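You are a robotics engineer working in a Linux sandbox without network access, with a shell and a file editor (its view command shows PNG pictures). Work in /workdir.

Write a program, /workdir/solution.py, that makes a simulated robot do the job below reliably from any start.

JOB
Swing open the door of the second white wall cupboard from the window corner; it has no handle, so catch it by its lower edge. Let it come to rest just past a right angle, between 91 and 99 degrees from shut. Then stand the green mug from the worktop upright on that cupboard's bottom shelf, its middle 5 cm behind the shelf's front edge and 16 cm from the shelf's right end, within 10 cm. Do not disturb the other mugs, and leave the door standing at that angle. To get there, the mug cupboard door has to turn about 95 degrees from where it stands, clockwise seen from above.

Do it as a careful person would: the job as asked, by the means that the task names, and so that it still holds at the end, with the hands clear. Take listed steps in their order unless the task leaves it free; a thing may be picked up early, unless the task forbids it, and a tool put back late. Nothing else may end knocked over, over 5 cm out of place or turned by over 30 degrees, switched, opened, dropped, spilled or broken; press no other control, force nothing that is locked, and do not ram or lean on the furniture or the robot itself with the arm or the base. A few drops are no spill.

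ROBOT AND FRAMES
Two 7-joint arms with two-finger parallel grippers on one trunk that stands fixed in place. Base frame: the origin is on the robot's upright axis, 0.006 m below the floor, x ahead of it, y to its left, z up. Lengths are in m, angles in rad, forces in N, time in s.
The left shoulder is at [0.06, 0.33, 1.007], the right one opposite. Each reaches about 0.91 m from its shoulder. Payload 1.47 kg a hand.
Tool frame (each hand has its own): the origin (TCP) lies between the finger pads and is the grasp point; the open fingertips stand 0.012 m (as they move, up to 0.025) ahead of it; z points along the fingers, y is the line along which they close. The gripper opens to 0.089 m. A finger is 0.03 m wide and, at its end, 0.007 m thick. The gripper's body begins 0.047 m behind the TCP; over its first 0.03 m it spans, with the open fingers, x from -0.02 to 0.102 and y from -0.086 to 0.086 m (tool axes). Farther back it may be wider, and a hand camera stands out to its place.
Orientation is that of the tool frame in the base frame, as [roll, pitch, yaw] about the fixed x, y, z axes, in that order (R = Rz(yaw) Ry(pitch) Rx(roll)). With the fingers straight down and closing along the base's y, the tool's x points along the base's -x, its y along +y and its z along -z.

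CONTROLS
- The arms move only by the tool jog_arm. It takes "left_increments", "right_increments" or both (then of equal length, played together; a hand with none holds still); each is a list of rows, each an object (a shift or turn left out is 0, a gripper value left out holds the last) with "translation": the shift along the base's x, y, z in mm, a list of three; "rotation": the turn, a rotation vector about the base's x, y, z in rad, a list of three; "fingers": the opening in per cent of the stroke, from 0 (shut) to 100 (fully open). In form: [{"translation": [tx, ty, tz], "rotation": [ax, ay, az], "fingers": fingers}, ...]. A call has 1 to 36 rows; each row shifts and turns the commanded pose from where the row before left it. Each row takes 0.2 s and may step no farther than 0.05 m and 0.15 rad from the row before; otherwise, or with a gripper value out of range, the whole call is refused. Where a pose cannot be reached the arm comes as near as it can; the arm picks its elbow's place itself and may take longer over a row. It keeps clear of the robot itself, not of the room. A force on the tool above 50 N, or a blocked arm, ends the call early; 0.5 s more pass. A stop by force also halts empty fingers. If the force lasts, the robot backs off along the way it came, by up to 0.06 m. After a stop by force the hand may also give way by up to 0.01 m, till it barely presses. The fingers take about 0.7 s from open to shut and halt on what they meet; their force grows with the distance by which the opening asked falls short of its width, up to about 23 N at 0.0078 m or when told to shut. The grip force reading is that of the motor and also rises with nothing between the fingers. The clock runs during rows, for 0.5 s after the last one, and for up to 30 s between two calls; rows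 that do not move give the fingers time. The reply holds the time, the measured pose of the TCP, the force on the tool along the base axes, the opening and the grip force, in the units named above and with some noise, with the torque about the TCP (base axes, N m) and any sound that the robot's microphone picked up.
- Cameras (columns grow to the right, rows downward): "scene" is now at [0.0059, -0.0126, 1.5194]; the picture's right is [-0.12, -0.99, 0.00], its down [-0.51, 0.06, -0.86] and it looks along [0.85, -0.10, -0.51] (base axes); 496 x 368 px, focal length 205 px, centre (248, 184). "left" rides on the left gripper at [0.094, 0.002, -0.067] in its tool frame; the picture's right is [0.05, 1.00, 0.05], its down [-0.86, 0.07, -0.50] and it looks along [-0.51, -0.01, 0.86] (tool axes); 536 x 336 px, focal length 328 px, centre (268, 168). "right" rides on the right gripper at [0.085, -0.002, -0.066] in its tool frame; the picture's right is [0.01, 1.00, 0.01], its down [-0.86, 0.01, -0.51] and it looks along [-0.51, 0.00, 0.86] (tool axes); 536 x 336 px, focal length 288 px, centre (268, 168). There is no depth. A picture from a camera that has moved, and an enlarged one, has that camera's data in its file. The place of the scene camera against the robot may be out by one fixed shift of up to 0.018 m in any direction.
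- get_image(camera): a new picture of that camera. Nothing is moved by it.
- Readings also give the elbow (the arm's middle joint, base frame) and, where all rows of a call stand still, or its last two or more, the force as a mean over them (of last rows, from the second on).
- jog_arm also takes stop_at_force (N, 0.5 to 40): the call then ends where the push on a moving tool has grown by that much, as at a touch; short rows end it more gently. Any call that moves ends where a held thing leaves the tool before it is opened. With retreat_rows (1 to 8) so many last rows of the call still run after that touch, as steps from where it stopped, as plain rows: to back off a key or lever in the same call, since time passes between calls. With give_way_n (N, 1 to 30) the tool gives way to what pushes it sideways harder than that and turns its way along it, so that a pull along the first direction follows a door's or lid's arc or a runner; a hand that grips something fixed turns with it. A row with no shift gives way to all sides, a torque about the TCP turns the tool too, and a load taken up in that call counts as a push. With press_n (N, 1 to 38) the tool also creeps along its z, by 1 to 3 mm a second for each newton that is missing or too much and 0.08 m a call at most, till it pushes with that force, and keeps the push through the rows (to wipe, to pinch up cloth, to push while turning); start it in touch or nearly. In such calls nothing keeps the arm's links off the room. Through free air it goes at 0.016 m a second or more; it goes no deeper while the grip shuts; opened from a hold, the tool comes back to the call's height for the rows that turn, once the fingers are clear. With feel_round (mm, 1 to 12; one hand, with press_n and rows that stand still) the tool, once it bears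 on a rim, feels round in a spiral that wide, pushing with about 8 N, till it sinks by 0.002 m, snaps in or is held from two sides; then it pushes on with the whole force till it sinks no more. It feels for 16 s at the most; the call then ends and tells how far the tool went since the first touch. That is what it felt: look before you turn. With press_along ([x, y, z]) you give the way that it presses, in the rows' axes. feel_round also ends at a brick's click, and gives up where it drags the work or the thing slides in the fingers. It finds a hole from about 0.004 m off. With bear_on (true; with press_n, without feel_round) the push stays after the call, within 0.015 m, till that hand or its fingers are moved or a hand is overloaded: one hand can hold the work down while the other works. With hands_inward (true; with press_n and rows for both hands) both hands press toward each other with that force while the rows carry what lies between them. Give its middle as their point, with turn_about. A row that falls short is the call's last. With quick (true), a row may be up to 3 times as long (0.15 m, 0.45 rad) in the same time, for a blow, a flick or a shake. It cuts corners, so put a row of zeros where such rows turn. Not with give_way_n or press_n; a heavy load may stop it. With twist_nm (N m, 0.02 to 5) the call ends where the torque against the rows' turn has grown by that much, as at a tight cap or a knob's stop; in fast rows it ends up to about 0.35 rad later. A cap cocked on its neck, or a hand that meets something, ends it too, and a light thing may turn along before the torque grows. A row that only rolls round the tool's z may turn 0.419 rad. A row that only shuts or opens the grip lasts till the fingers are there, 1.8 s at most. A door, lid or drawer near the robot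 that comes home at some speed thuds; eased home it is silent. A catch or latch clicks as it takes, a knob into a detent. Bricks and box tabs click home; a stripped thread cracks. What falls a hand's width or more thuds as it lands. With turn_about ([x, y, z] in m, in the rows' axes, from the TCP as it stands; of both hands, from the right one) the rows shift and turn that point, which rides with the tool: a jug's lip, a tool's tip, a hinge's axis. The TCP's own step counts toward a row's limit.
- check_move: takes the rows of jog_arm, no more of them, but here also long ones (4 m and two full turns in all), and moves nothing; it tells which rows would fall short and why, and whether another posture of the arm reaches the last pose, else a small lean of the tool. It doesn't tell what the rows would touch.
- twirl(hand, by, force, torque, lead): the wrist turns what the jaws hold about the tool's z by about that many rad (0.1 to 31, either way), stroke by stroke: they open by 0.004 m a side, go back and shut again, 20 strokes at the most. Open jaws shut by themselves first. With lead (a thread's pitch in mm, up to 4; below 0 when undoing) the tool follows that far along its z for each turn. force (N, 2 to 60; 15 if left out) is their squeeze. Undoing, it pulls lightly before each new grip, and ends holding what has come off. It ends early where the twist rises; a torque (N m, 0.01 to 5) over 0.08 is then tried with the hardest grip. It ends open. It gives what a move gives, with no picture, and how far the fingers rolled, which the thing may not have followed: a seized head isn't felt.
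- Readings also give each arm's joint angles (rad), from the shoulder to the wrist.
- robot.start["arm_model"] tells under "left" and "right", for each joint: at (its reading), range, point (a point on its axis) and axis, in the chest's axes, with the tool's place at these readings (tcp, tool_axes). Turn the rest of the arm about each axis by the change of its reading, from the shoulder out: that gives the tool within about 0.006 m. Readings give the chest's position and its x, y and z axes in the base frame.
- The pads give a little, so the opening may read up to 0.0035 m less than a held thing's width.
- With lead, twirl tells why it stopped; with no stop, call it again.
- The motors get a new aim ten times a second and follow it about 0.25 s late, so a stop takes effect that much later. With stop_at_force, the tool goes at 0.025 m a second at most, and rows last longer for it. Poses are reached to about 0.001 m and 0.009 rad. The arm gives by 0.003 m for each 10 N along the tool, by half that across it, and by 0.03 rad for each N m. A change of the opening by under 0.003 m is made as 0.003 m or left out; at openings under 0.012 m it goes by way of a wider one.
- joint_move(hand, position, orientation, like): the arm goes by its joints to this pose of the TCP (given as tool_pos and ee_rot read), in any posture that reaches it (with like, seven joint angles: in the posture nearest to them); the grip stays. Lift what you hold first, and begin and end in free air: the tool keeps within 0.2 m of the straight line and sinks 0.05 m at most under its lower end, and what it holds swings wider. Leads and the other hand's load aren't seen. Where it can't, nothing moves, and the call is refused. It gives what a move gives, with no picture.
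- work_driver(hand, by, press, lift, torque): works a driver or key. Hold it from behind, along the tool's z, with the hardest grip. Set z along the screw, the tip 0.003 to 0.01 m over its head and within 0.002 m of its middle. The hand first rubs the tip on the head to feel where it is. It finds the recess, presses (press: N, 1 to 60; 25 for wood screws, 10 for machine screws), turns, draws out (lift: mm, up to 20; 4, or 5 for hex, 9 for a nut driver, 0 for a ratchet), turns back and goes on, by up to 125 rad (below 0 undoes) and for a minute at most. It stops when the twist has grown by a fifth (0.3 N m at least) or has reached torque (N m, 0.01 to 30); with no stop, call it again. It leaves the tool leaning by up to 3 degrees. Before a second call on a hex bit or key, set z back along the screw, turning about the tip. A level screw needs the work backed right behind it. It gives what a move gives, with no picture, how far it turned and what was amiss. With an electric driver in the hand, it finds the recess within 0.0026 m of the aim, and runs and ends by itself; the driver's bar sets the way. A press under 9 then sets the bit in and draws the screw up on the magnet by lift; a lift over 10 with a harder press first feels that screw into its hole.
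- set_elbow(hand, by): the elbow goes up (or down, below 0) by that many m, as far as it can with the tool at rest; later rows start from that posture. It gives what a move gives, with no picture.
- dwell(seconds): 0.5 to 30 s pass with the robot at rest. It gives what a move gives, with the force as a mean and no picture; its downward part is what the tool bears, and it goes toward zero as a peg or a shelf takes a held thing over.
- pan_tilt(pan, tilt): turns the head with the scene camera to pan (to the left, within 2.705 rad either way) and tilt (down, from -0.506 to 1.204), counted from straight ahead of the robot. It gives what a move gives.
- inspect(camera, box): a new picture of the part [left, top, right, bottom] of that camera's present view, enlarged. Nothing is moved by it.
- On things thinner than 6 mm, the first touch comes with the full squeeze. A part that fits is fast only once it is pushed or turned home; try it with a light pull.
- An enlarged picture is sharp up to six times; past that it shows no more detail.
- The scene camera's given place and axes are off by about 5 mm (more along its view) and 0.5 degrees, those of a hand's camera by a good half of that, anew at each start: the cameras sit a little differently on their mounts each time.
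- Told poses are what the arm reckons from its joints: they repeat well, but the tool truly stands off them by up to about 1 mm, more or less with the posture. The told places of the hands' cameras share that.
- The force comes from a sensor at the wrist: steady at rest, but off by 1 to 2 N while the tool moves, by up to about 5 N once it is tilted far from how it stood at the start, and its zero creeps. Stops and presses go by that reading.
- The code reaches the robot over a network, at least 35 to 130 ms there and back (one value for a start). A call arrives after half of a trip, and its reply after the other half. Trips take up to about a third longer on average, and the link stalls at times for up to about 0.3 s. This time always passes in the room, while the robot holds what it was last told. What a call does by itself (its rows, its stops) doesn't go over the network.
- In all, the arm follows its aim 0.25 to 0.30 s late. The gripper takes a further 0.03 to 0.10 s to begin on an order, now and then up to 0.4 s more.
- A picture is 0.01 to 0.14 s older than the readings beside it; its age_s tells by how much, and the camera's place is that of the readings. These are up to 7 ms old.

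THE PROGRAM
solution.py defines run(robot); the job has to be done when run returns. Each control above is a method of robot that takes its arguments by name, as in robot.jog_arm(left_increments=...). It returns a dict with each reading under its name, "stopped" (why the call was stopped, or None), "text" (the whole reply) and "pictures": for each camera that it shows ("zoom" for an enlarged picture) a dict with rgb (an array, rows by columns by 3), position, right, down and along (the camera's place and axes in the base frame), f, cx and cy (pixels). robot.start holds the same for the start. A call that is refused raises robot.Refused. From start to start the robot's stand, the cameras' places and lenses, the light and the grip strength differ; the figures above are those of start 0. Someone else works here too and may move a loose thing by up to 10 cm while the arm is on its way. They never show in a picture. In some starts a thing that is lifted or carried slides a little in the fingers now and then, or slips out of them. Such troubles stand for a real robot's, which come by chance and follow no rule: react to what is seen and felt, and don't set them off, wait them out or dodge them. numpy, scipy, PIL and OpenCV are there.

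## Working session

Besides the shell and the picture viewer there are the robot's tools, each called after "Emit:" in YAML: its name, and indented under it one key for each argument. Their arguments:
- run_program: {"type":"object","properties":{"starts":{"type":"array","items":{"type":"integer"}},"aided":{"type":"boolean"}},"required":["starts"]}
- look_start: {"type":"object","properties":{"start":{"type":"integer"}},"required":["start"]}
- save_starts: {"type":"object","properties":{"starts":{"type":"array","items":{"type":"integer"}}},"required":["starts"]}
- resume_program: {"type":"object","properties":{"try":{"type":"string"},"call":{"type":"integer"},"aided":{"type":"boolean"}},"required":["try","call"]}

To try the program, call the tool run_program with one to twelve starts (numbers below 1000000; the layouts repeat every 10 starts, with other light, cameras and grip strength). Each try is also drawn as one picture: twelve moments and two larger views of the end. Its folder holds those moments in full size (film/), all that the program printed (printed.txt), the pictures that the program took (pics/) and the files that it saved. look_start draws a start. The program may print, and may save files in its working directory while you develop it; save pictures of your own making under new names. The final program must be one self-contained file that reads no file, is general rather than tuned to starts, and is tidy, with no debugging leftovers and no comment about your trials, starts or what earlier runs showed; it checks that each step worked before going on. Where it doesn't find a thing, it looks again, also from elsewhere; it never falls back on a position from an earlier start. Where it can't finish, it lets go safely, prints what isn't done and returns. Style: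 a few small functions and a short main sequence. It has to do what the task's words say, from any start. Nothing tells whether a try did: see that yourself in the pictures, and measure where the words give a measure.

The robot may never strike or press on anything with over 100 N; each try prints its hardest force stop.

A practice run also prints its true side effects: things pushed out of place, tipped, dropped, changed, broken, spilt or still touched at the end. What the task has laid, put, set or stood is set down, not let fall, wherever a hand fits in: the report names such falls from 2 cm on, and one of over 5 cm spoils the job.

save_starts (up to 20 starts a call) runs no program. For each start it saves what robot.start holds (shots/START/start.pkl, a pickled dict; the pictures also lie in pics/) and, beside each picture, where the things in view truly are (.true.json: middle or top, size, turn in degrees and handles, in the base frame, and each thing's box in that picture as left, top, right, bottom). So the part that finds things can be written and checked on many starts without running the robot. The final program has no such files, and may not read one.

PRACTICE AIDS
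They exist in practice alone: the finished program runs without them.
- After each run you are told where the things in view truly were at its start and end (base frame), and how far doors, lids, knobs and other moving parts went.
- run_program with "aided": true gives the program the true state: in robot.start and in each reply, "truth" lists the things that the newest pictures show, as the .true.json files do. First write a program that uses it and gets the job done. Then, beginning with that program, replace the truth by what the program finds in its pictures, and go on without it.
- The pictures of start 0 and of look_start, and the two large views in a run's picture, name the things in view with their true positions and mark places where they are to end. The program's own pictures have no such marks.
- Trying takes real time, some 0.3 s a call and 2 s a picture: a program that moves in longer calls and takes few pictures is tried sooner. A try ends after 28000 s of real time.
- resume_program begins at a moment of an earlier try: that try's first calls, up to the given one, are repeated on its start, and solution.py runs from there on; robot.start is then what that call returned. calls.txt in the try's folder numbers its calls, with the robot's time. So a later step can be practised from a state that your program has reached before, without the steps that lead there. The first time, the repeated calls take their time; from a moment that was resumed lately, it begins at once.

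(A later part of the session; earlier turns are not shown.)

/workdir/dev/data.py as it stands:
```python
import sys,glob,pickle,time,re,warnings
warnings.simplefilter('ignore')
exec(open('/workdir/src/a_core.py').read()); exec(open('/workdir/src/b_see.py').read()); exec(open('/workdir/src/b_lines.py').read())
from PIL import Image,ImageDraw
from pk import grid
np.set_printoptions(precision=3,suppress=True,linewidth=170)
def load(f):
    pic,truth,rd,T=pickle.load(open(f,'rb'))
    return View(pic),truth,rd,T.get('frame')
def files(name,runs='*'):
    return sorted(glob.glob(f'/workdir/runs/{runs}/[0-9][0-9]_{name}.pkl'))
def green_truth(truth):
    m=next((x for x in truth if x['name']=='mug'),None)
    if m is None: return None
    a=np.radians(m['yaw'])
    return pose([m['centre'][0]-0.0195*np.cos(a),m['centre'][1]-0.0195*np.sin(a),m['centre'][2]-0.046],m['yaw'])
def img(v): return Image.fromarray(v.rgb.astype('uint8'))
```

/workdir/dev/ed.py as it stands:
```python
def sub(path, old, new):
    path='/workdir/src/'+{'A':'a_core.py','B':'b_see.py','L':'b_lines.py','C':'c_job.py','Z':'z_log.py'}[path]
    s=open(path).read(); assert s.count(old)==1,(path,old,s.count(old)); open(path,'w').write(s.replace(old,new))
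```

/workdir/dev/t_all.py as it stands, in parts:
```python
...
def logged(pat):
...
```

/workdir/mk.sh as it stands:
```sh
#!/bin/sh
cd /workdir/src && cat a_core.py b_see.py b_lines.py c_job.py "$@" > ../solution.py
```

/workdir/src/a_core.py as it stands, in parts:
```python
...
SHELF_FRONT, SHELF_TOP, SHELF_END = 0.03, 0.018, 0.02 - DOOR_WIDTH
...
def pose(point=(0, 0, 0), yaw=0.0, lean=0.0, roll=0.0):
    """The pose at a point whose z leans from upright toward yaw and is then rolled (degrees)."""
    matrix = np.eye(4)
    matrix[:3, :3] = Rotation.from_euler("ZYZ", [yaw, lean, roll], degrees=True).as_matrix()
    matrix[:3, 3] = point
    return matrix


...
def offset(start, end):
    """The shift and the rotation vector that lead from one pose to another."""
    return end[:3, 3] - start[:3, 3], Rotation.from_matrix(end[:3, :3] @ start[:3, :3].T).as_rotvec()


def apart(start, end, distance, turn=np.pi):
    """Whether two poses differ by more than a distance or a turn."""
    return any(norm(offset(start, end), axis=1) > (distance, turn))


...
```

```bash
cd /workdir/runs; for s in 052*; do echo == $s; grep -v " rest \|cupboard\|corner" $s/log.txt | cut -c1-100; done
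```

```text
== 052_start100
   1.5 FIRST GOAL 85
   1.5 plan ('right', 9.7, 3)
   1.5 plan ('left', 1022.9, 0)
   7.5 plan ('right', 9.8, 3)
  44.4 STOP stopped in row 32 (right hand): the force on the tool changed by as much as was asked; t
  44.4 touch True [0.001 0.001 0.007]
  65.2 swung [-0.466 -0.104 -0.127] x[-0.25  0.43 -0.87] z[-0.41  0.76  0.5 ] [-0.743 -0.156 -0.111]
  66.5 see_door 84.5
  66.5 plan ('right', 2.1, 0)
  87.1 plan ('right', 19.2, 2)
  87.1 plan ('left', 4.6, 0)
  93.0 plan ('left', 4.6, 0)
 124.7 swung [-0.321 -0.664 -0.111] x[-0.77 -0.64  0.  ] z[-0. -0. -1.] [-0.497 -0.011 -0.127] x[ 0.
 125.8 see_door 95.0
 125.8 plan ('left', 1.2, 0)
 145.3 see_door 95.0
== 052_start101
   1.4 FIRST GOAL 100
   1.4 plan ('right', 11.2, 10)
   1.4 plan ('left', 1883.7, 15)
   7.3 plan ('right', 11.3, 10)
  48.0 STOP stopped in row 32 (right hand): the force on the tool changed by as much as was asked; t
  48.0 touch True [ 0.001 -0.001  0.008]
  69.2 swung [-0.365  0.001 -0.126] x[-0.12  0.49 -0.86] z[-0.2   0.84  0.5 ] [-1.159 -0.329 -0.097]
  70.4 see_door 99.75
  70.4 plan ('right', 1.3, 0)
  86.5 plan ('right', 4.8, 1)
  86.5 plan ('left', 1839.9, 1)
  91.6 plan ('right', 4.8, 1)
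 119.4 swung [-0.475  0.077 -0.127] x[ 0.07  0.5  -0.87] z[0.11 0.86 0.5 ] [-1.159 -0.329 -0.097] x[
 120.5 see_door 93.5
 121.8 see_door 93.5
== 052_start103
   1.5 FIRST GOAL 85
   1.5 plan ('right', 9.5, 3)
   1.5 plan ('left', 1366.9, 30)
   7.4 plan ('right', 9.7, 3)
  45.1 STOP stopped in row 36 (right hand): the force on the tool changed by as much as was asked; t
  45.1 touch True [0.001 0.    0.013]
  66.1 swung [-0.466 -0.104 -0.127] x[-0.24  0.44 -0.87] z[-0.42  0.76  0.5 ] [-0.805 -0.171 -0.108]
  67.3 see_door 84.5
  67.3 plan ('right', 2.1, 0)
  88.8 plan ('right', 5.2, 2)
  88.8 plan ('left', 3.7, 0)
  94.8 plan ('left', 3.8, 0)
 126.3 swung [-0.33  -0.629 -0.108] x[-0.69 -0.72  0.  ] z[-0.  0. -1.] [-0.497 -0.011 -0.126] x[ 0.
 127.3 see_door 95.0
 127.3 plan ('left', 1.2, 0)
 147.6 see_door 95.0
== 052_start105
   1.6 FIRST GOAL 50
   1.6 plan ('right', -48.1, 27)
   1.6 plan ('left', 1423.7, 24)
   7.5 plan ('right', -47.3, 27)
  14.2 plan ('right', -48.5, 27)
  19.9 plan ('right', -48.8, 27)
  24.6 plan ('right', -48.9, 27)
== 052_start106
   1.5 FIRST GOAL 30
   1.5 plan ('right', -91.7, 27)
   1.5 plan ('left', 1227.7, 26)
   7.6 plan ('right', -91.5, 27)
  13.4 plan ('right', -92.0, 27)
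  19.1 plan ('right', -92.5, 27)
  23.9 plan ('right', -92.6, 27)
== 052_start108
   1.5 FIRST GOAL 88
   1.5 plan ('right', 10.9, 3)
   1.5 plan ('left', 1739.2, 26)
   7.7 plan ('right', 10.9, 3)
  45.0 STOP stopped in row 32 (right hand): the force on the tool changed by as much as was asked; t
  45.0 touch True [-0.001  0.     0.007]
  66.1 swung [-0.47  -0.079 -0.127] x[-0.27  0.41 -0.87] z[-0.47  0.73  0.5 ] [-1.079 -0.38  -0.111]
  67.3 see_door 87.75
  67.3 plan ('right', 1.2, 0)
  83.7 plan ('right', 4.3, 1)
  83.7 plan ('left', 1299.2, 2)
  88.9 plan ('right', 4.3, 1)
 117.8 swung [-0.483 -0.022 -0.127] x[ 0.02  0.5  -0.87] z[0.03 0.87 0.5 ] [-1.079 -0.38  -0.111] x[
 118.9 see_door 94.0
 120.3 see_door 94.0
```

```bash
cd /workdir/dev && cat > t_sl.py <<'E'
from t_all import *
def tool(rd):
    T=pose(rd['right_tool_pos']); T[:3,:3]=Rotation.from_euler('xyz',rd['right_ee_rot']).as_matrix(); return T
from itertools import groupby
for d,g in groupby(logged(sys.argv[1]),key=lambda x:x[0].split('/')[2]):
    seq=[];first=None;out=[]
    for f,L in g:
        pic,_,rd,T=pickle.load(open(f,'rb')); h=inv(T['frame']@L)@tool(rd)
        if rd['right_width']>0.085:
            if seq: out.append(seq)
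            seq=[];first=h
        else:
            s,t=offset(first,h); seq.append((1000*s[2],1000*norm(s[:2]),np.degrees(norm(t)),rd['right_width']))
    for seq in out:
        s=np.array(seq)
        if abs(s[:,:2]).max()>4 or s[:,2].max()>7: print(d,' '.join('%d/%d/%d'%tuple(x[:3].round()) for x in s),s[-1,3])
E
python t_sl.py '03[6789]*';python t_sl.py '051*'
```

```text
036_start13 -1/2/2 4/3/1 4/3/1 4/2/1 4/2/1 4/3/1 4/3/1 4/2/1 5/2/0 4/2/0 0.0778
036_start69 0/1/0 0/0/0 0/0/0 0/0/0 1/1/0 2/1/4 2/1/8 3/1/8 1/1/8 2/1/7 0.078
036_start80 0/1/4 -1/0/6 0/0/7 -1/1/18 0.0785
036_start80 39/9/13 0.0775
036_start80 0/0/2 0/1/4 -1/1/4 -1/1/9 0/2/51 0.0772
036_start80 1/2/1 1/2/1 1/3/1 1/2/1 0/2/1 1/1/5 1/2/4 6/0/6 11/1/6 12/2/6 0.0775
038_start13087 1/5/3 1/4/3 1/5/3 1/4/3 1/5/3 1/6/3 1/4/3 7/5/4 8/5/5 0.0777
038_start5532 0/5/2 0/4/3 0/4/3 1/5/3 0/5/3 -1/5/3 0/4/3 0/4/3 -1/5/3 0.078
038_start8754 30/5/1 0.0796
038_start8754 31/7/5 0.0792
038_start8754 1/1/1 7/2/5 7/1/5 8/2/5 7/1/5 7/1/5 10/2/5 10/2/6 0.0776
039_start101 32/3/5 0.0775
039_start103 -1/3/0 0/3/0 -1/3/2 0/1/2 0/2/2 0/2/3 -1/2/2 0/3/2 7/3/2 0.0776
```

```bash
cd /workdir/dev && python - <<'E'
from ed import sub
sub('A','''MUG_GOAL = np.array([SHELF_FRONT + 0.048, SHELF_END + 0.157, SHELF_TOP])
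''','''MUG_GOAL = np.array([SHELF_FRONT + 0.05, SHELF_END + 0.145, SHELF_TOP])     # of its axis; the handle lies to the left
''')
sub('A','''    for _ in range(4):
        cost, index, lead''','''    for _ in range(6):
        cost, index, lead''')
sub('A','swing_to) > cost + 10:','swing_to) + prices[index] > cost + 10:')
sub('C','< 3.2:','< 2.7:')
sub('C','(0, 15, 28), (0, 0.04)))','(0, 15, 28), (0, 0.03)))')
sub('C','[50 * aside for','[80 * aside for')
sub('C','''    hold = first_hold
    for step in range(1, len(places) - 1):
        guard = {"stop_at_force": 8} if step >= len(places) - 3 else {}
''','''    hold, last = first_hold, len(places) - 2
    for step in range(1, last + 1):
        guard = {"stop_at_force": 8} if step >= last - 1 else {}
''')
sub('C','''        going = going and not apart(hold, first_hold, 0.02, 0.35)
        if not going:
            break
    if not (going and arm.touch''','''        if not going or apart(hold, first_hold, 0.02, 0.35):
            break
    if not (going and step == last and arm.touch''')
E
cd .. && ./mk.sh z_log.py && cd dev && (python t_plan4.py 1 moved 3 > /tmp/p1 & python t_plan4.py 2 lying 3 > /tmp/p2; wait); sort -k1,1 /tmp/p1 | awk '{for(i=1;i<=NF;i++) if($i=="cost" && $(i+1)>18) print}'; echo; awk '{for(i=1;i<=NF;i++) if($i=="cost" && $(i+1)>25) print}' /tmp/p2
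```

```text
70 [-0.041 -0.553] yaw    0 cost   25.4 turn  20 tilt   5 (15, 0) cup  25@14/b14 top  29@3/b11 thing 101@8/b15 2.3s

70 [-0.093 -0.444] yaw   62 cost 1315.6 turn  55 tilt   5 (15, 0) cup  25@14/b14 top  46@-18/b15 thing  -4@3/b11 2.3s
69 [ 0.023 -0.573] yaw    7 cost   45.9 turn  55 tilt   5 (0, 0.03) cup   9@2/b8 top  59@-1/b15 thing  67@2/b12 2.3s
69 [-0.012 -0.564] yaw   -8 cost   32.3 turn  55 tilt   5 (0, 0) cup  12@2/b8 top  59@-1/b15 thing  87@2/b13 2.2s
61 [-0.035 -0.666] yaw  -47 cost   30.1 turn  55 tilt   5 (0, 0) cup  14@2/b8 top  59@-1/b15 thing 122@8/b15 2.2s
13 [ 0.009 -0.625] yaw  -57 cost   48.2 turn  55 tilt  13 (15, 0) cup   8@2/b8 top  58@-1/b15 thing  72@2/b9 2.3s
64 [ 0.04 -0.64] yaw  -12 cost  147.0 turn  55 tilt   5 (0, 0.03) cup   3@2/b8 top  59@-1/b15 thing  39@2/b12 2.2s
69 [ 0.042 -0.57 ] yaw  -39 cost   71.9 turn  55 tilt  22 (28, 0) cup   6@14/b14 top  28@-15/b1 thing  26@2/b12 2.2s
```

Emit:
run_program:
  starts: [80,69,68,120,131,142,153,164,175,186,197,210]

```text
start 80: the program ran to its end; ended at 147 s after 61 calls; force stops 0; side effects: none; picture: runs/053_start80/film.png
truly, at the start (base frame, m): mug cupboard door middle [0.828, -0.242, 1.796], turned to 0.0 degrees (shut 0.0, open 100.0); mug middle [0.565, -0.387, 0.962], turned -40.0 degrees
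truly, at the end (base frame, m): mug cupboard door middle [0.79, 0.158, 1.796], turned to 92.9 degrees (shut 0.0, open 100.0); mug middle [0.805, -0.389, 1.405], turned 31.0 degrees; teacup middle [0.779, -0.429, 1.686], turned -101.0 degrees; teacup middle [0.864, -0.319, 1.686], turned -89.0 degrees; mug middle [0.908, -0.259, 1.405], turned -129.0 degrees; mug middle [0.892, -0.457, 1.405], turned -131.0 degrees; mug middle [0.995, -0.334, 1.405], turned -128.0 degrees; teacup middle [0.91, -0.483, 1.686], turned -131.0 degrees; kettle lid middle [0.816, -0.232, 1.131], turned to -0.0 degrees (shut 0.0, open 82.0); teacup middle [0.99, -0.32, 1.686], turned -159.0 degrees
truly, parts that move: mug cupboard door turns from 0 (shut) to 100 (open) degrees: 0 at the start, 0 to 92.9 on the way, 92.9 at the end; kettle lid turns from 0 (shut) to 82 (open) degrees: -0 at the start, -0 to -0 on the way, -0 at the end; kettle switch turns from 0 (shut) to 14 (open) degrees: 0 at the start, 0 to 0 on the way, 0 at the end; dishwasher start button slides from 0 (shut) to 2 (open) mm: -0 at the start, -0 to -0 on the way, -0 at the end
Done: the mug stands on the shelf and the door at 93 degrees.

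start 69: the program ran to its end; ended at 156 s after 62 calls; force stops 0; side effects: none; picture: runs/053_start69/film.png
truly, at the start (base frame, m): mug cupboard door middle [0.347, -0.799, 1.796], turned to 0.0 degrees (shut 0.0, open 100.0); mug middle [0.065, -0.694, 0.962], turned -89.0 degrees
truly, at the end (base frame, m): mug cupboard door middle [0.631, -0.508, 1.796], turned to 94.4 degrees (shut 0.0, open 100.0); mug middle [0.249, -0.883, 1.405], turned -34.0 degrees; mug middle [0.386, -0.87, 1.405], turned -178.0 degrees; teacup middle [0.185, -0.897, 1.686], turned 159.0 degrees; teacup middle [0.346, -0.884, 1.686], turned -133.0 degrees; mug middle [0.226, -0.988, 1.405], turned -180.0 degrees; mug middle [0.386, -0.986, 1.405], turned -177.0 degrees; teacup middle [0.518, -0.864, 1.686], turned 170.0 degrees; kettle lid middle [0.346, -0.783, 1.131], turned to -0.0 degrees (shut 0.0, open 82.0); teacup middle [0.203, -1.035, 1.686], turned 140.0 degrees; teacup middle [0.374, -1.016, 1.686], turned -178.0 degrees
truly, parts that move: mug cupboard door turns from 0 (shut) to 100 (open) degrees: 0 at the start, 0 to 94.4 on the way, 94.4 at the end; kettle lid turns from 0 (shut) to 82 (open) degrees: -0 at the start, -0 to -0 on the way, -0 at the end; dishwasher program dial turns from 0 (shut) to 240 (open) degrees: 0 at the start, 0 to 0 on the way, 0 at the end; kettle switch turns from 0 (shut) to 14 (open) degrees: 0 at the start, 0 to 0 on the way, 0 at the end
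Done: the mug stands on the shelf and the door at 94 degrees.

start 68: the program ran to its end; ended at 191 s after 88 calls; force stops 0; side effects: none; picture: runs/053_start68/film.png
truly, at the start (base frame, m): mug cupboard door middle [0.523, -0.748, 1.796], turned to 0.0 degrees (shut 0.0, open 100.0); mug middle [0.235, -0.661, 0.963], turned -85.0 degrees
truly, at the end (base frame, m): mug cupboard door middle [0.794, -0.439, 1.796], turned to 95.6 degrees (shut 0.0, open 100.0); mug middle [0.43, -0.847, 1.406], turned -44.0 degrees; mug middle [0.567, -0.817, 1.406], turned -174.0 degrees; teacup middle [0.372, -0.839, 1.686], turned -162.0 degrees; teacup middle [0.557, -0.819, 1.686], turned -177.0 degrees; mug middle [0.414, -0.944, 1.406], turned -176.0 degrees; mug middle [0.574, -0.932, 1.406], turned -174.0 degrees; mug middle [0.722, -0.803, 1.406], turned -175.0 degrees; teacup middle [0.534, -0.918, 1.686], turned 139.0 degrees; kettle lid middle [0.522, -0.732, 1.131], turned to -0.0 degrees (shut 0.0, open 82.0); teacup middle [0.398, -0.965, 1.686], turned -130.0 degrees; teacup middle [0.707, -0.818, 1.686], turned 178.0 degrees
truly, parts that move: mug cupboard door turns from 0 (shut) to 100 (open) degrees: 0 at the start, 0 to 95.6 on the way, 95.6 at the end; kettle lid turns from 0 (shut) to 82 (open) degrees: -0 at the start, -0 to -0 on the way, -0 at the end; kettle switch turns from 0 (shut) to 14 (open) degrees: 0 at the start, 0 to 0 on the way, 0 at the end
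Done: the mug stands on the shelf and the door at 96 degrees.

start 120: the program ran to its end; ended at 162 s after 61 calls; force stops 0; side effects: none; picture: runs/053_start120/film.png
truly, at the start (base frame, m): mug cupboard door middle [0.828, -0.242, 1.796], turned to 0.0 degrees (shut 0.0, open 100.0); mug middle [0.565, -0.387, 0.962], turned -40.0 degrees
truly, at the end (base frame, m): mug cupboard door middle [0.79, 0.158, 1.796], turned to 92.8 degrees (shut 0.0, open 100.0); mug middle [0.83, -0.363, 1.405], turned 31.0 degrees; mug middle [0.908, -0.259, 1.405], turned -129.0 degrees; teacup middle [0.779, -0.429, 1.686], turned -101.0 degrees; teacup middle [0.864, -0.319, 1.686], turned -89.0 degrees; mug middle [0.892, -0.457, 1.405], turned -131.0 degrees; mug middle [0.995, -0.334, 1.405], turned -128.0 degrees; kettle lid middle [0.816, -0.232, 1.131], turned to -0.0 degrees (shut 0.0, open 82.0); mug middle [1.007, -0.139, 1.405], turned -130.0 degrees; teacup middle [0.91, -0.483, 1.686], turned -131.0 degrees; teacup middle [0.99, -0.32, 1.686], turned -159.0 degrees; teacup middle [0.984, -0.144, 1.686], turned -162.0 degrees
truly, parts that move: mug cupboard door turns from 0 (shut) to 100 (open) degrees: 0 at the start, 0 to 92.8 on the way, 92.8 at the end; kettle lid turns from 0 (shut) to 82 (open) degrees: -0 at the start, -0 to -0 on the way, -0 at the end; kettle switch turns from 0 (shut) to 14 (open) degrees: 0 at the start, 0 to 0 on the way, 0 at the end; dishwasher start button slides from 0 (shut) to 2 (open) mm: -0 at the start, -0 to -0 on the way, -0 at the end
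Done: the mug stands on the shelf and the door at 94 degrees.

start 131: the program ran to its end; ended at 152 s after 61 calls; force stops 0; side effects: none; picture: runs/053_start131/film.png
truly, at the start (base frame, m): mug cupboard door middle [0.386, -0.839, 1.784], turned to 0.0 degrees (shut 0.0, open 100.0); mug middle [0.105, -0.73, 0.95], turned -90.0 degrees
truly, at the end (base frame, m): mug cupboard door middle [0.677, -0.553, 1.784], turned to 94.7 degrees (shut 0.0, open 100.0); mug middle [0.281, -0.928, 1.393], turned -48.0 degrees; mug middle [0.424, -0.912, 1.393], turned -179.0 degrees; teacup middle [0.228, -0.936, 1.674], turned -148.0 degrees; teacup middle [0.369, -0.912, 1.674], turned 137.0 degrees; mug middle [0.262, -1.027, 1.393], turned 179.0 degrees; mug middle [0.422, -1.027, 1.393], turned -178.0 degrees; mug middle [0.58, -0.911, 1.393], turned -180.0 degrees; kettle lid middle [0.386, -0.824, 1.119], turned to -0.0 degrees (shut 0.0, open 82.0); teacup middle [0.556, -0.927, 1.674], turned 158.0 degrees; teacup middle [0.219, -1.073, 1.674], turned 142.0 degrees; teacup middle [0.454, -1.065, 1.674], turned -131.0 degrees
truly, parts that move: mug cupboard door turns from 0 (shut) to 100 (open) degrees: 0 at the start, 0 to 94.7 on the way, 94.7 at the end; kettle switch turns from 0 (shut) to 14 (open) degrees: 0 at the start, 0 to 0 on the way, 0 at the end; kettle lid turns from 0 (shut) to 82 (open) degrees: -0 at the start, -0 to -0 on the way, -0 at the end
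Done: the mug stands on the shelf and the door at 95 degrees.

start 142: the program ran to its end; ended at 165 s after 69 calls; force stops 0; side effects: none; picture: runs/053_start142/film.png
truly, at the start (base frame, m): mug cupboard door middle [0.423, -0.829, 1.797], turned to 0.0 degrees (shut 0.0, open 100.0); mug middle [0.138, -0.734, 0.964], turned -87.0 degrees
truly, at the end (base frame, m): mug cupboard door middle [0.696, -0.529, 1.797], turned to 94.1 degrees (shut 0.0, open 100.0); mug middle [0.324, -0.916, 1.407], turned -44.0 degrees; teacup middle [0.311, -0.91, 1.688], turned -178.0 degrees; mug middle [0.465, -0.899, 1.407], turned -176.0 degrees; teacup middle [0.448, -0.887, 1.688], turned 169.0 degrees; mug middle [0.309, -1.022, 1.407], turned -178.0 degrees; teacup middle [0.278, -1.018, 1.688], turned 179.0 degrees; mug middle [0.469, -1.014, 1.407], turned -175.0 degrees; mug middle [0.62, -0.89, 1.407], turned -177.0 degrees; teacup middle [0.411, -1.019, 1.688], turned 128.0 degrees; kettle lid middle [0.422, -0.814, 1.133], turned to -0.0 degrees (shut 0.0, open 82.0); teacup middle [0.596, -0.899, 1.688], turned -164.0 degrees
truly, parts that move: mug cupboard door turns from 0 (shut) to 100 (open) degrees: 0 at the start, 0 to 94.1 on the way, 94.1 at the end; kettle lid turns from 0 (shut) to 82 (open) degrees: -0 at the start, -0 to -0 on the way, -0 at the end; dishwasher program dial turns from 0 (shut) to 240 (open) degrees: 0 at the start, 0 to 0 on the way, 0 at the end; kettle switch turns from 0 (shut) to 14 (open) degrees: 0 at the start, 0 to 0 on the way, 0 at the end
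Done: the mug stands on the shelf and the door at 94 degrees.

start 153: the program ran to its end; ended at 178 s after 69 calls; force stops 0; side effects: none; picture: runs/053_start153/film.png
truly, at the start (base frame, m): mug cupboard door middle [0.812, -0.327, 1.794], turned to 0.0 degrees (shut 0.0, open 100.0); mug middle [0.534, -0.444, 0.96], turned -46.0 degrees
truly, at the end (base frame, m): mug cupboard door middle [0.821, 0.08, 1.794], turned to 94.5 degrees (shut 0.0, open 100.0); mug middle [0.796, -0.459, 1.403], turned 11.0 degrees; teacup middle [0.726, -0.489, 1.684], turned -155.0 degrees; mug middle [0.889, -0.353, 1.403], turned -135.0 degrees; teacup middle [0.882, -0.38, 1.684], turned -126.0 degrees; mug middle [0.853, -0.548, 1.403], turned -137.0 degrees; mug middle [0.968, -0.436, 1.403], turned -134.0 degrees; teacup middle [0.914, -0.528, 1.684], turned -99.0 degrees; kettle lid middle [0.801, -0.316, 1.129], turned to -0.0 degrees (shut 0.0, open 82.0); mug middle [1.0, -0.244, 1.403], turned -136.0 degrees; teacup middle [0.989, -0.251, 1.684], turned -150.0 degrees
truly, parts that move: mug cupboard door turns from 0 (shut) to 100 (open) degrees: 0 at the start, 0 to 94.5 on the way, 94.5 at the end; kettle lid turns from 0 (shut) to 82 (open) degrees: -0 at the start, -0 to -0 on the way, -0 at the end; kettle switch turns from 0 (shut) to 14 (open) degrees: 0 at the start, 0 to 0 on the way, 0 at the end; dishwasher start button slides from 0 (shut) to 2 (open) mm: -0 at the start, -0 to -0 on the way, -0 at the end; plate cupboard door turns from 0 (shut) to 100 (open) degrees: 0 at the start, 0 to 0 on the way, 0 at the end
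Done: the mug stands on the shelf and the door at 94 degrees.

start 164: the program ran to its end; ended at 182 s after 77 calls; force stops 0; side effects: none; picture: runs/053_start164/film.png
truly, at the start (base frame, m): mug cupboard door middle [0.441, -0.833, 1.792], turned to 0.0 degrees (shut 0.0, open 100.0); mug middle [0.154, -0.742, 0.958], turned -86.0 degrees
truly, at the end (base frame, m): mug cupboard door middle [0.714, -0.529, 1.792], turned to 95.0 degrees (shut 0.0, open 100.0); mug middle [0.353, -0.916, 1.401], turned -14.0 degrees; teacup middle [0.287, -0.912, 1.682], turned -165.0 degrees; mug middle [0.484, -0.902, 1.401], turned -175.0 degrees; teacup middle [0.474, -0.904, 1.682], turned -178.0 degrees; mug middle [0.33, -1.028, 1.401], turned -177.0 degrees; mug middle [0.49, -1.017, 1.401], turned -175.0 degrees; teacup middle [0.468, -1.021, 1.682], turned 129.0 degrees; mug middle [0.639, -0.891, 1.401], turned -176.0 degrees; kettle lid middle [0.44, -0.817, 1.127], turned to -0.0 degrees (shut 0.0, open 82.0); teacup middle [0.637, -0.894, 1.682], turned -174.0 degrees
truly, parts that move: mug cupboard door turns from 0 (shut) to 100 (open) degrees: 0 at the start, 0 to 95 on the way, 95 at the end; kettle lid turns from 0 (shut) to 82 (open) degrees: -0 at the start, -0 to -0 on the way, -0 at the end; kettle switch turns from 0 (shut) to 14 (open) degrees: 0 at the start, 0 to 0 on the way, 0 at the end
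Done: the mug stands on the shelf and the door at 95 degrees.

start 175: the program ran to its end; ended at 166 s after 71 calls; force stops 0; side effects: none; picture: runs/053_start175/film.png
truly, at the start (base frame, m): mug cupboard door middle [0.43, -0.728, 1.781], turned to 0.0 degrees (shut 0.0, open 100.0); mug middle [0.141, -0.643, 0.947], turned -85.0 degrees; kettle lid middle [0.428, -0.713, 1.116], turned to -0.0 degrees (shut 0.0, open 82.0)
truly, at the end (base frame, m): mug cupboard door middle [0.697, -0.419, 1.781], turned to 95.1 degrees (shut 0.0, open 100.0); mug middle [0.342, -0.825, 1.39], turned -29.0 degrees; teacup middle [0.272, -0.817, 1.671], turned -149.0 degrees; mug middle [0.474, -0.797, 1.39], turned -174.0 degrees; teacup middle [0.449, -0.8, 1.671], turned 163.0 degrees; mug middle [0.322, -0.925, 1.39], turned -176.0 degrees; mug middle [0.482, -0.912, 1.39], turned -173.0 degrees; teacup middle [0.379, -0.944, 1.671], turned -148.0 degrees; teacup middle [0.603, -0.786, 1.671], turned -157.0 degrees; mug middle [0.629, -0.783, 1.39], turned -175.0 degrees; kettle lid middle [0.428, -0.713, 1.116], turned to -0.0 degrees (shut 0.0, open 82.0)
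truly, parts that move: mug cupboard door turns from 0 (shut) to 100 (open) degrees: 0 at the start, 0 to 95.1 on the way, 95.1 at the end; kettle lid turns from 0 (shut) to 82 (open) degrees: -0 at the start, -0 to -0 on the way, -0 at the end; kettle switch turns from 0 (shut) to 14 (open) degrees: 0 at the start, 0 to 0 on the way, 0 at the end
Done: the mug stands on the shelf and the door at 94 degrees.

start 186: the program ran to its end; ended at 173 s after 69 calls; force stops 0; side effects: none; picture: runs/053_start186/film.png
truly, at the start (base frame, m): mug cupboard door middle [0.767, -0.417, 1.786], turned to 0.0 degrees (shut 0.0, open 100.0); mug middle [0.481, -0.509, 0.952], turned -51.0 degrees
truly, at the end (base frame, m): mug cupboard door middle [0.812, -0.012, 1.786], turned to 94.7 degrees (shut 0.0, open 100.0); mug middle [0.743, -0.541, 1.395], turned 7.0 degrees; teacup middle [0.685, -0.564, 1.676], turned -172.0 degrees; mug middle [0.842, -0.449, 1.395], turned -140.0 degrees; teacup middle [0.832, -0.491, 1.676], turned -115.0 degrees; mug middle [0.789, -0.64, 1.395], turned -142.0 degrees; mug middle [0.914, -0.539, 1.395], turned -139.0 degrees; kettle lid middle [0.757, -0.405, 1.121], turned to -0.0 degrees (shut 0.0, open 82.0); teacup middle [0.807, -0.677, 1.676], turned -103.0 degrees; mug middle [0.963, -0.35, 1.395], turned -141.0 degrees; teacup middle [0.94, -0.361, 1.676], turned -135.0 degrees; teacup middle [0.91, -0.572, 1.676], turned -119.0 degrees
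truly, parts that move: mug cupboard door turns from 0 (shut) to 100 (open) degrees: 0 at the start, 0 to 94.7 on the way, 94.7 at the end; kettle lid turns from 0 (shut) to 82 (open) degrees: -0 at the start, -0 to -0 on the way, -0 at the end; kettle switch turns from 0 (shut) to 14 (open) degrees: 0 at the start, 0 to 0 on the way, 0 at the end; dishwasher start button slides from 0 (shut) to 2 (open) mm: -0 at the start, -0 to -0 on the way, -0 at the end
Done: the mug stands on the shelf and the door at 96 degrees.

start 197: the program ran to its end; ended at 144 s after 61 calls; force stops 0; side effects: none; picture: runs/053_start197/film.png
truly, at the start (base frame, m): mug cupboard door middle [0.39, -0.798, 1.793], turned to 0.0 degrees (shut 0.0, open 100.0); mug middle [0.102, -0.712, 0.96], turned -85.0 degrees
truly, at the end (base frame, m): mug cupboard door middle [0.655, -0.49, 1.793], turned to 94.3 degrees (shut 0.0, open 100.0); mug middle [0.293, -0.891, 1.403], turned -16.0 degrees; teacup middle [0.232, -0.905, 1.684], turned -136.0 degrees; mug middle [0.434, -0.867, 1.403], turned -174.0 degrees; teacup middle [0.406, -0.887, 1.684], turned -138.0 degrees; mug middle [0.281, -0.995, 1.403], turned -176.0 degrees; teacup middle [0.306, -0.995, 1.684], turned -135.0 degrees; mug middle [0.441, -0.982, 1.403], turned -174.0 degrees; kettle lid middle [0.389, -0.783, 1.129], turned to -0.0 degrees (shut 0.0, open 82.0); mug middle [0.589, -0.854, 1.403], turned -175.0 degrees; teacup middle [0.557, -0.871, 1.684], turned 172.0 degrees
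truly, parts that move: mug cupboard door turns from 0 (shut) to 100 (open) degrees: 0 at the start, 0 to 94.3 on the way, 94.3 at the end; kettle lid turns from 0 (shut) to 82 (open) degrees: -0 at the start, -0 to -0 on the way, -0 at the end; kettle switch turns from 0 (shut) to 14 (open) degrees: 0 at the start, 0 to 0 on the way, 0 at the end
Done: the mug stands on the shelf and the door at 95 degrees.

start 210: the program ran to its end; ended at 154 s after 61 calls; force stops 0; side effects: none; picture: runs/053_start210/film.png
truly, at the start (base frame, m): mug cupboard door middle [0.828, -0.242, 1.796], turned to 0.0 degrees (shut 0.0, open 100.0); mug middle [0.565, -0.387, 0.962], turned -40.0 degrees
truly, at the end (base frame, m): mug cupboard door middle [0.796, 0.164, 1.796], turned to 94.7 degrees (shut 0.0, open 100.0); mug middle [0.824, -0.381, 1.405], turned -26.0 degrees; mug middle [0.908, -0.259, 1.405], turned -129.0 degrees; teacup middle [0.779, -0.429, 1.686], turned -101.0 degrees; teacup middle [0.864, -0.319, 1.686], turned -89.0 degrees; mug middle [0.892, -0.457, 1.405], turned -131.0 degrees; mug middle [0.995, -0.334, 1.405], turned -128.0 degrees; kettle lid middle [0.816, -0.232, 1.131], turned to -0.0 degrees (shut 0.0, open 82.0); mug middle [1.007, -0.139, 1.405], turned -130.0 degrees; teacup middle [0.91, -0.483, 1.686], turned -131.0 degrees; teacup middle [0.99, -0.32, 1.686], turned -159.0 degrees; teacup middle [0.984, -0.144, 1.686], turned -162.0 degrees
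truly, parts that move: mug cupboard door turns from 0 (shut) to 100 (open) degrees: 0 at the start, 0 to 94.7 on the way, 94.7 at the end; kettle lid turns from 0 (shut) to 82 (open) degrees: -0 at the start, -0 to -0 on the way, -0 at the end; kettle switch turns from 0 (shut) to 14 (open) degrees: 0 at the start, 0 to 0 on the way, 0 at the end
Done: the mug stands on the shelf and the door at 94 degrees.
```

```bash
cd /workdir && cat mk.sh && wc -l src/*.py && cat src/a_core.py
```

```text
#!/bin/sh
cd /workdir/src && cat a_core.py b_see.py b_lines.py c_job.py "$@" > ../solution.py
  314 src/a_core.py
   62 src/b_lines.py
  139 src/b_see.py
  237 src/c_job.py
   48 src/z_aid.py
   11 src/z_door.py
   23 src/z_lay.py
   54 src/z_log.py
   10 src/z_res.py
    8 src/z_shape.py
    8 src/z_t.py
    4 src/z_t10.py
   21 src/z_t69.py
   19 src/z_t80.py
  958 total
"""Swing the second wall cupboard open by its door's lower edge and stand the green mug inside.

Poses are 4 x 4 matrices in the base frame. The cupboard's own frame has its origin at the foot
of the hinge, with x into the wall, y to the left and z up from the cupboard's underside.
"""
from itertools import accumulate, pairwise, product

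import cv2
import numpy as np
from numpy.linalg import inv, norm
from scipy.ndimage import binary_erosion, binary_propagation, distance_transform_edt, map_coordinates
from scipy.optimize import least_squares
from scipy.signal import find_peaks
from scipy.spatial.transform import Rotation

DOOR_GOAL = 95.0                            # degrees from shut
DOOR_WIDTH, DOOR_HEIGHT = 0.555, 0.91
LIP = 0.010                                 # the door's lower edge hangs this far under the cupboard
SHELF_FRONT, SHELF_TOP, SHELF_END = 0.03, 0.018, 0.02 - DOOR_WIDTH
WORKTOP = -0.425
MUG_GOAL = np.array([SHELF_FRONT + 0.05, SHELF_END + 0.145, SHELF_TOP])     # of its axis; the handle lies to the left
MUG_HEIGHT, MUG_MOUTH = 0.092, 0.036
MUG_MIDDLE = np.array([0, 0, MUG_HEIGHT / 2])
MUG_OUTLINE = ((0.0355, 0), (0.0395, MUG_HEIGHT))     # radius, height
MUG_HANDLE = np.array([(0.036, 0, 0.076), (0.062, 0, 0.076), (0.073, 0, 0.066),
                       (0.073, 0, 0.042), (0.06, 0, 0.028), (0.034, 0, 0.024)])
RING = np.array([(np.cos(angle), np.sin(angle), 0) for angle in np.radians(range(0, 360, 10))])
INWARD, LEFT, UP = np.eye(3)
RANDOM = np.random.default_rng(0)
CELL = 0.01
CELLS = np.moveaxis(np.mgrid[-0.25:0.32:CELL, -0.95:0:CELL, WORKTOP:0], 0, -1)[:, :, 0]     # the worktop, up to the wall
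HOOK = (-0.015, 0, 0.025)                   # upper corner of the shut fingers, in tool axes
BALLS = np.array([                          # they cover an arm stretched upright: link, mm from the shoulder, radius
    (1, 0, 0, 90, 55), (2, 30, 0, 205, 60), (2, 50, 10, 295, 55), (3, 50, -70, 295, 55), (3, -20, -80, 365, 50),
    (3, -25, 0, 385, 50), (4, -25, 0, 475, 50), (4, -25, -40, 555, 40), (4, -25, -25, 635, 55), (5, -100, 0, 637, 47),
    (5, -100, 0, 700, 42), (6, -100, 0, 765, 45), (6, -185, 0, 812, 30), (6, -100, 60, 815, 27), (6, -100, -60, 815, 27),
    (6, -100, 0, 882, 45)])


class Unfinished(Exception):
    """A step failed for good."""


# ---------------------------------------------------------------- geometry

def pose(point=(0, 0, 0), yaw=0.0, lean=0.0, roll=0.0):
    """The pose at a point whose z leans from upright toward yaw and is then rolled (degrees)."""
    matrix = np.eye(4)
    matrix[:3, :3] = Rotation.from_euler("ZYZ", [yaw, lean, roll], degrees=True).as_matrix()
    matrix[:3, 3] = point
    return matrix


RESTS = [pose(), pose(lean=90, roll=65), pose(lean=90, roll=-65)]     # standing, or lying on its handle


def shifted(start, shift):
    return pose(shift) @ start


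def apply(frame, points):
    return np.asarray(points) @ frame[:3, :3].T + frame[:3, 3]


def offset(start, end):
    """The shift and the rotation vector that lead from one pose to another."""
    return end[:3, 3] - start[:3, 3], Rotation.from_matrix(end[:3, :3] @ start[:3, :3].T).as_rotvec()


def apart(start, end, distance, turn=np.pi):
    """Whether two poses differ by more than a distance or a turn."""
    return any(norm(offset(start, end), axis=1) > (distance, turn))


def line(start, end, count):
    """So many evenly spaced poses after start, up to end."""
    shift, turn = offset(start, end)
    parts = np.arange(1, count + 1)[:, None] / count
    poses = np.tile(start, (count, 1, 1))
    poses[:, :3, :3] = Rotation.from_rotvec(parts * turn).as_matrix() @ start[:3, :3]
    poses[:, :3, 3] += parts * shift
    return list(poses)


def box_gap(points, low, high):
    """Distance of points from a box, below zero inside it."""
    out = np.maximum(np.subtract(low, points), np.subtract(points, high))
    return norm(np.maximum(out, 0), axis=-1) + np.minimum(out.max(-1), 0)


class Room:
    """The cupboard's frame, its door's angle, and how far each cell of the worktop is from the things on it."""

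    def __init__(self, frame):
        self.frame, self.door, self.free = frame, 0.0, np.ones(CELLS.shape[:2])

    def in_front(self, tool):
        """A pose of the hand, drawn straight out from in or under the cupboards."""
        return shifted(tool, min(0, -0.14 - (inv(self.frame) @ tool)[0, 3]) * self.frame[:3, 0])

    def gaps(self, points, swing_to):
        """Distances of points from the wall cupboards, the worktop, the things seen on it, and where others may be.

        The door goes along with the last of each set of points, up to the angle swing_to.
        """
        local = apply(inv(self.frame), points)
        x, y, z = np.moveaxis(local, -1, 0)
        angle = np.clip(np.arctan2(-x, -y)[..., -1:], *np.radians(sorted([self.door, swing_to])))
        on_door = np.stack([x * np.cos(angle) - y * np.sin(angle), x * np.sin(angle) + y * np.cos(angle), z], -1)
        door = box_gap(on_door, [0, -DOOR_WIDTH, -LIP], [0.02, 0, 9])
        cupboards = box_gap(local, [0, -9, -LIP], [9, 9, 9])
        if self.door > 45:
            cupboards = np.maximum(cupboards, -box_gap(local, [-9, SHELF_END, SHELF_TOP], [0.2, 0, 0.29]))
        tall = box_gap(local, [-0.08, -9, -9], [9, 9, WORKTOP + 0.23])
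        low = box_gap(local, [-0.26, -9, -9], [9, 9, WORKTOP + 0.1])
        beside = map_coordinates(self.free, (local - CELLS[0, 0]).T[:2] / CELL, order=1, mode="nearest").T
        return np.minimum(door, cupboards), z - WORKTOP, np.maximum(beside, z - WORKTOP - 0.23), np.minimum(tall, low)


# ---------------------------------------------------------------- arms

class Arm:
    """One arm: its readings, its moves, and its kinematics for many postures at once."""

    def __init__(self, body, hand):
        self.body, self.hand, self.shut = body, hand, False
        self.rest = self.tool()
        model, chest = body.readings["arm_model"][hand], body.readings["chest position"]
        self.zero = np.array(model["at"])
        self.low, self.high = np.transpose(model["range"])
        self.low[3] = 0.45                  # the elbow stays a little bent
        self.pivots = np.add(model["point"], chest)
        self.axes = np.array(model["axis"]) / norm(model["axis"], axis=1, keepdims=True)
        self.twists = np.zeros((7, 4, 4))
        self.twists[:, :3, :3] = np.cross(np.eye(3), self.axes[:, None])
        self.twists[:, :3, 3] = np.cross(self.pivots, self.axes)
        self.home = pose(np.add(model["tcp"], chest))
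        self.home[:3, :3] = Rotation.from_matrix(np.transpose(model["tool_axes"])).as_matrix()
        self.links, self.radii = BALLS[:, 0], BALLS[:, 4] / 1000
        upright = self.frames(np.zeros(7))[0, self.links]
        self.centres = [apply(inv(frame), self.pivots[1] + ball[1:4] / 1000) for frame, ball in zip(upright, BALLS)]

    def read(self, name):
        return np.array(self.body.readings[f"{self.hand}_{name}"])

    def tool(self):
        matrix = pose(self.read("tool_pos"))
        matrix[:3, :3] = Rotation.from_euler("xyz", self.read("ee_rot")).as_matrix()
        return matrix

    def frames(self, postures):
        turn = (np.atleast_2d(postures) - self.zero).T[..., None, None]
        twists = self.twists[:, None]
        steps = np.eye(4) + np.sin(turn) * twists + (1 - np.cos(turn)) * (twists @ twists)
        return np.stack(list(accumulate(steps, np.matmul)), 1)

    def balls(self, postures):
        """Centres of the balls that cover the arm; the last one is round the fingers."""
        frames = self.frames(postures)[:, self.links]
        return np.einsum("nbij,bj->nbi", frames[..., :3, :3], self.centres) + frames[..., :3, 3]

    def rates(self, postures):
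        """The tool's poses, and how each joint shifts and turns it there."""
        frames = self.frames(postures)
        tools = frames[:, -1] @ self.home
        axes = np.einsum("nkij,kj->nki", frames[..., :3, :3], self.axes)
        pivots = np.einsum("nkij,kj->nki", frames[..., :3, :3], self.pivots) + frames[..., :3, 3]
        return tools, np.concatenate([np.cross(axes, tools[:, None, :3, 3] - pivots), 0.3 * axes], 2)

    def follow(self, postures, goals, rounds):
        """Track the goals with the least joint motion, as jog_arm does; gives postures and misses."""
        for _ in range(rounds):
            tools, rates = self.rates(postures)
            miss = np.hstack([goals[:, :3, 3] - tools[:, :3, 3],
                              0.15 * np.cross(tools[:, :3, :3], goals[:, :3, :3], axis=1).sum(2)])
            step = (rates @ np.linalg.solve(rates.swapaxes(1, 2) @ rates + 2e-4 * np.eye(6), miss[..., None]))[..., 0]
            postures = np.clip(postures + step / np.maximum(1, 2 * abs(step).max(1, keepdims=True)), self.low, self.high)
        return postures, norm(self.frames(postures)[:, -1] @ self.home - goals, axis=(1, 2))

    def jog(self, rows, **options):
        """Play rows of any number, up to a stop."""
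        for first in range(0, len(rows), 36):
            if self.body.call("jog_arm", **{f"{self.hand}_increments": rows[first:first + 36]}, **options)["stopped"]:
                break

    def move(self, way, step=0.02, **options):
        """Go through the poses of a way; tells whether the last one was reached."""
        rows = []
        for start, end in zip([self.tool(), *way], way):
            shift, turn = offset(start, end)
            count = int(max(norm(shift) / step, norm(turn) / (4 * step))) + 1
            rows += [{"translation": list(1000 * shift / count), "rotation": list(turn / count)}] * count
        self.jog(rows, **options)
        return not apart(self.tool(), way[-1], 0.008, 0.05)

    def touch(self, goal, beyond):
        """Creep to the goal and beyond, up to a touch; tells whether it came that near the goal."""
        for _ in range(3):
            self.move([shifted(goal, beyond)], 0.002, stop_at_force=4)
            if not apart(self.tool(), goal, norm(beyond)):
                break
        return bool(self.body.readings["stopped"]) and not apart(self.tool(), goal, norm(beyond))

    def grip(self, opening):
        self.jog([{"fingers": opening}])
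        self.shut = opening == 0

    def holds_mug(self):
        return self.shut and 0.065 < self.read("width") < 0.085


class Body:
    """The robot with its newest readings."""

    def __init__(self, robot):
        self.robot, self.readings = robot, dict(robot.start)
        self.right, self.left = Arm(self, "right"), Arm(self, "left")

    def call(self, control, **arguments):
        reply = getattr(self.robot, control)(**arguments)
        self.readings.update(reply)
        return reply

    def look(self, camera):
        return View(self.call("get_image", camera=camera)["pictures"][camera])

    def face(self, point):
        x, y, z = np.subtract(point, self.readings["chest position"]) - [0, 0, 0.55]
        self.call("pan_tilt", pan=np.arctan2(y, x), tilt=np.clip(np.arctan2(-z, np.hypot(x, y)), -0.5, 1.2))


# ---------------------------------------------------------------- planning

def strain(arm, room, postures, swing_to):
    """How badly postures near the room, the rest of the robot, the joints' ends and a singularity.

    swing_to is None on free ways; at work it is the door's last angle, and the fingers may touch.
    """
    balls = arm.balls(postures)
    other = arm.body.left if arm is arm.body.right else arm.body.right
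    cupboards, worktop, things, unseen = room.gaps(balls, room.door if swing_to is None else swing_to)
    mast = norm(balls[..., :2], axis=-1) - 0.08
    stand = box_gap(balls, arm.pivots[0] - [0, 0, 1], arm.pivots[0]) - 0.07
    twin = (norm(balls[:, :, None] - other.balls(other.read("joint angles")), axis=-1) - other.radii).min(-1)
    stand[:, :3] = worktop[:, 0] = 1
    if swing_to is not None:
        cupboards[:, -1] = worktop[:, -1] = 1
        unseen[:, -7:] = 1
    hard = np.min([cupboards, worktop, things], 0) - arm.radii
    soft = np.min([unseen, mast, stand, twin], 0) - arm.radii
    margins = np.minimum(postures - arm.low, arm.high - postures)
    agility = np.linalg.svd(arm.rates(postures)[1], compute_uv=False)[:, -1:]
    return sum(((np.maximum(0, wanted - given) / unit) ** power).sum(1) for given, wanted, unit, power in (
        (hard, 0.05, 0.03, 4), (hard, 0.01, 0.001, 2), (soft, 0.04, 0.04, 2),
        (margins, 0.45, 0.32, 2), (agility, 0.04, 0.01, 2)))


def rehearse(arm, room, postures, ways, swing_to=None):
    """The cost of following one way from each posture, and the postures at their ends."""
    cost = 0
    for goals in ways.swapaxes(0, 1):
        reached, miss = arm.follow(postures, goals, 4)
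        cost = cost + strain(arm, room, reached, swing_to) + 100 * (miss > 0.004) + ((reached - postures) ** 2).sum(1)
        postures = reached
    return cost, postures


def forecast(arm, room, leads, ways, swing_to):
    """The cost of each free lead from the arm's present posture, with its way after it."""
    cost, arrived = rehearse(arm, room, np.tile(arm.read("joint angles"), (len(leads), 1)), leads)
    return cost + rehearse(arm, room, arrived, ways, swing_to)[0]


def plan(arm, room, ways, prices, swing_to):
    """Choose the best of some ways, and a free lead to its start that leaves the arm well posed for it.

    Gives the cost (over 100 where nothing will do), the way's index and the lead's poses.
    """
    ways, prices, now = np.array(ways), np.broadcast_to(prices, len(ways)), arm.read("joint angles")
    picks = np.arange(2000) % len(ways)
    seeds = 0.85 * RANDOM.uniform(arm.low, arm.high, (len(picks), 7))
    seeds[:len(ways)] = now
    goals, _ = arm.follow(seeds, ways[picks, 0], 25)
    cost = rehearse(arm, room, goals, ways[picks], swing_to)[0] + prices[picks] + 0.5 * norm(goals - now, axis=1)
    best = np.repeat(np.argsort(cost)[:40], 15)
    picks, goals = picks[best], goals[best]
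    bows = RANDOM.normal(size=goals.shape) * np.tile(np.linspace(0, 0.7, 15), 40)[:, None]
    leads = np.stack([arm.frames(now + part * (goals - now) + np.sin(np.pi * part) * bows)[:, -1] @ arm.home
                      for part in np.linspace(0, 1, 26)[1:]], 1)
    leads[:, -1] = ways[picks, 0]
    lengths = norm(np.diff(leads[..., :3, 3], axis=1), axis=2).sum(1)
    cost = forecast(arm, room, leads, ways[picks], swing_to) + lengths + prices[picks]
    return cost.min(), picks[cost.argmin()], leads[cost.argmin()]


def travel(arm, room, ways, prices=0.0, swing_to=None):
    """Go to the start of the best of some ways, planning anew where the arm is held up or its posture turns out badly.

    Gives the way's index, or None where the arm does not get there.
    """
    ways, prices, swing_to = np.array(ways), prices + np.zeros(len(ways)), swing_to or room.door
    for _ in range(6):
        cost, index, lead = plan(arm, room, ways, prices, swing_to)
        for done in range(5, len(lead) + 1, 5) if cost < 100 else ():
            start = arm.tool()
            if not arm.move(lead[done - 5:done]):
                arm.move([start])
                prices[index] += 30
                break
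            if forecast(arm, room, lead[None, done:], ways[None, index], swing_to) + prices[index] > cost + 10:
                break
            if done == len(lead):
                return index
    return None
```

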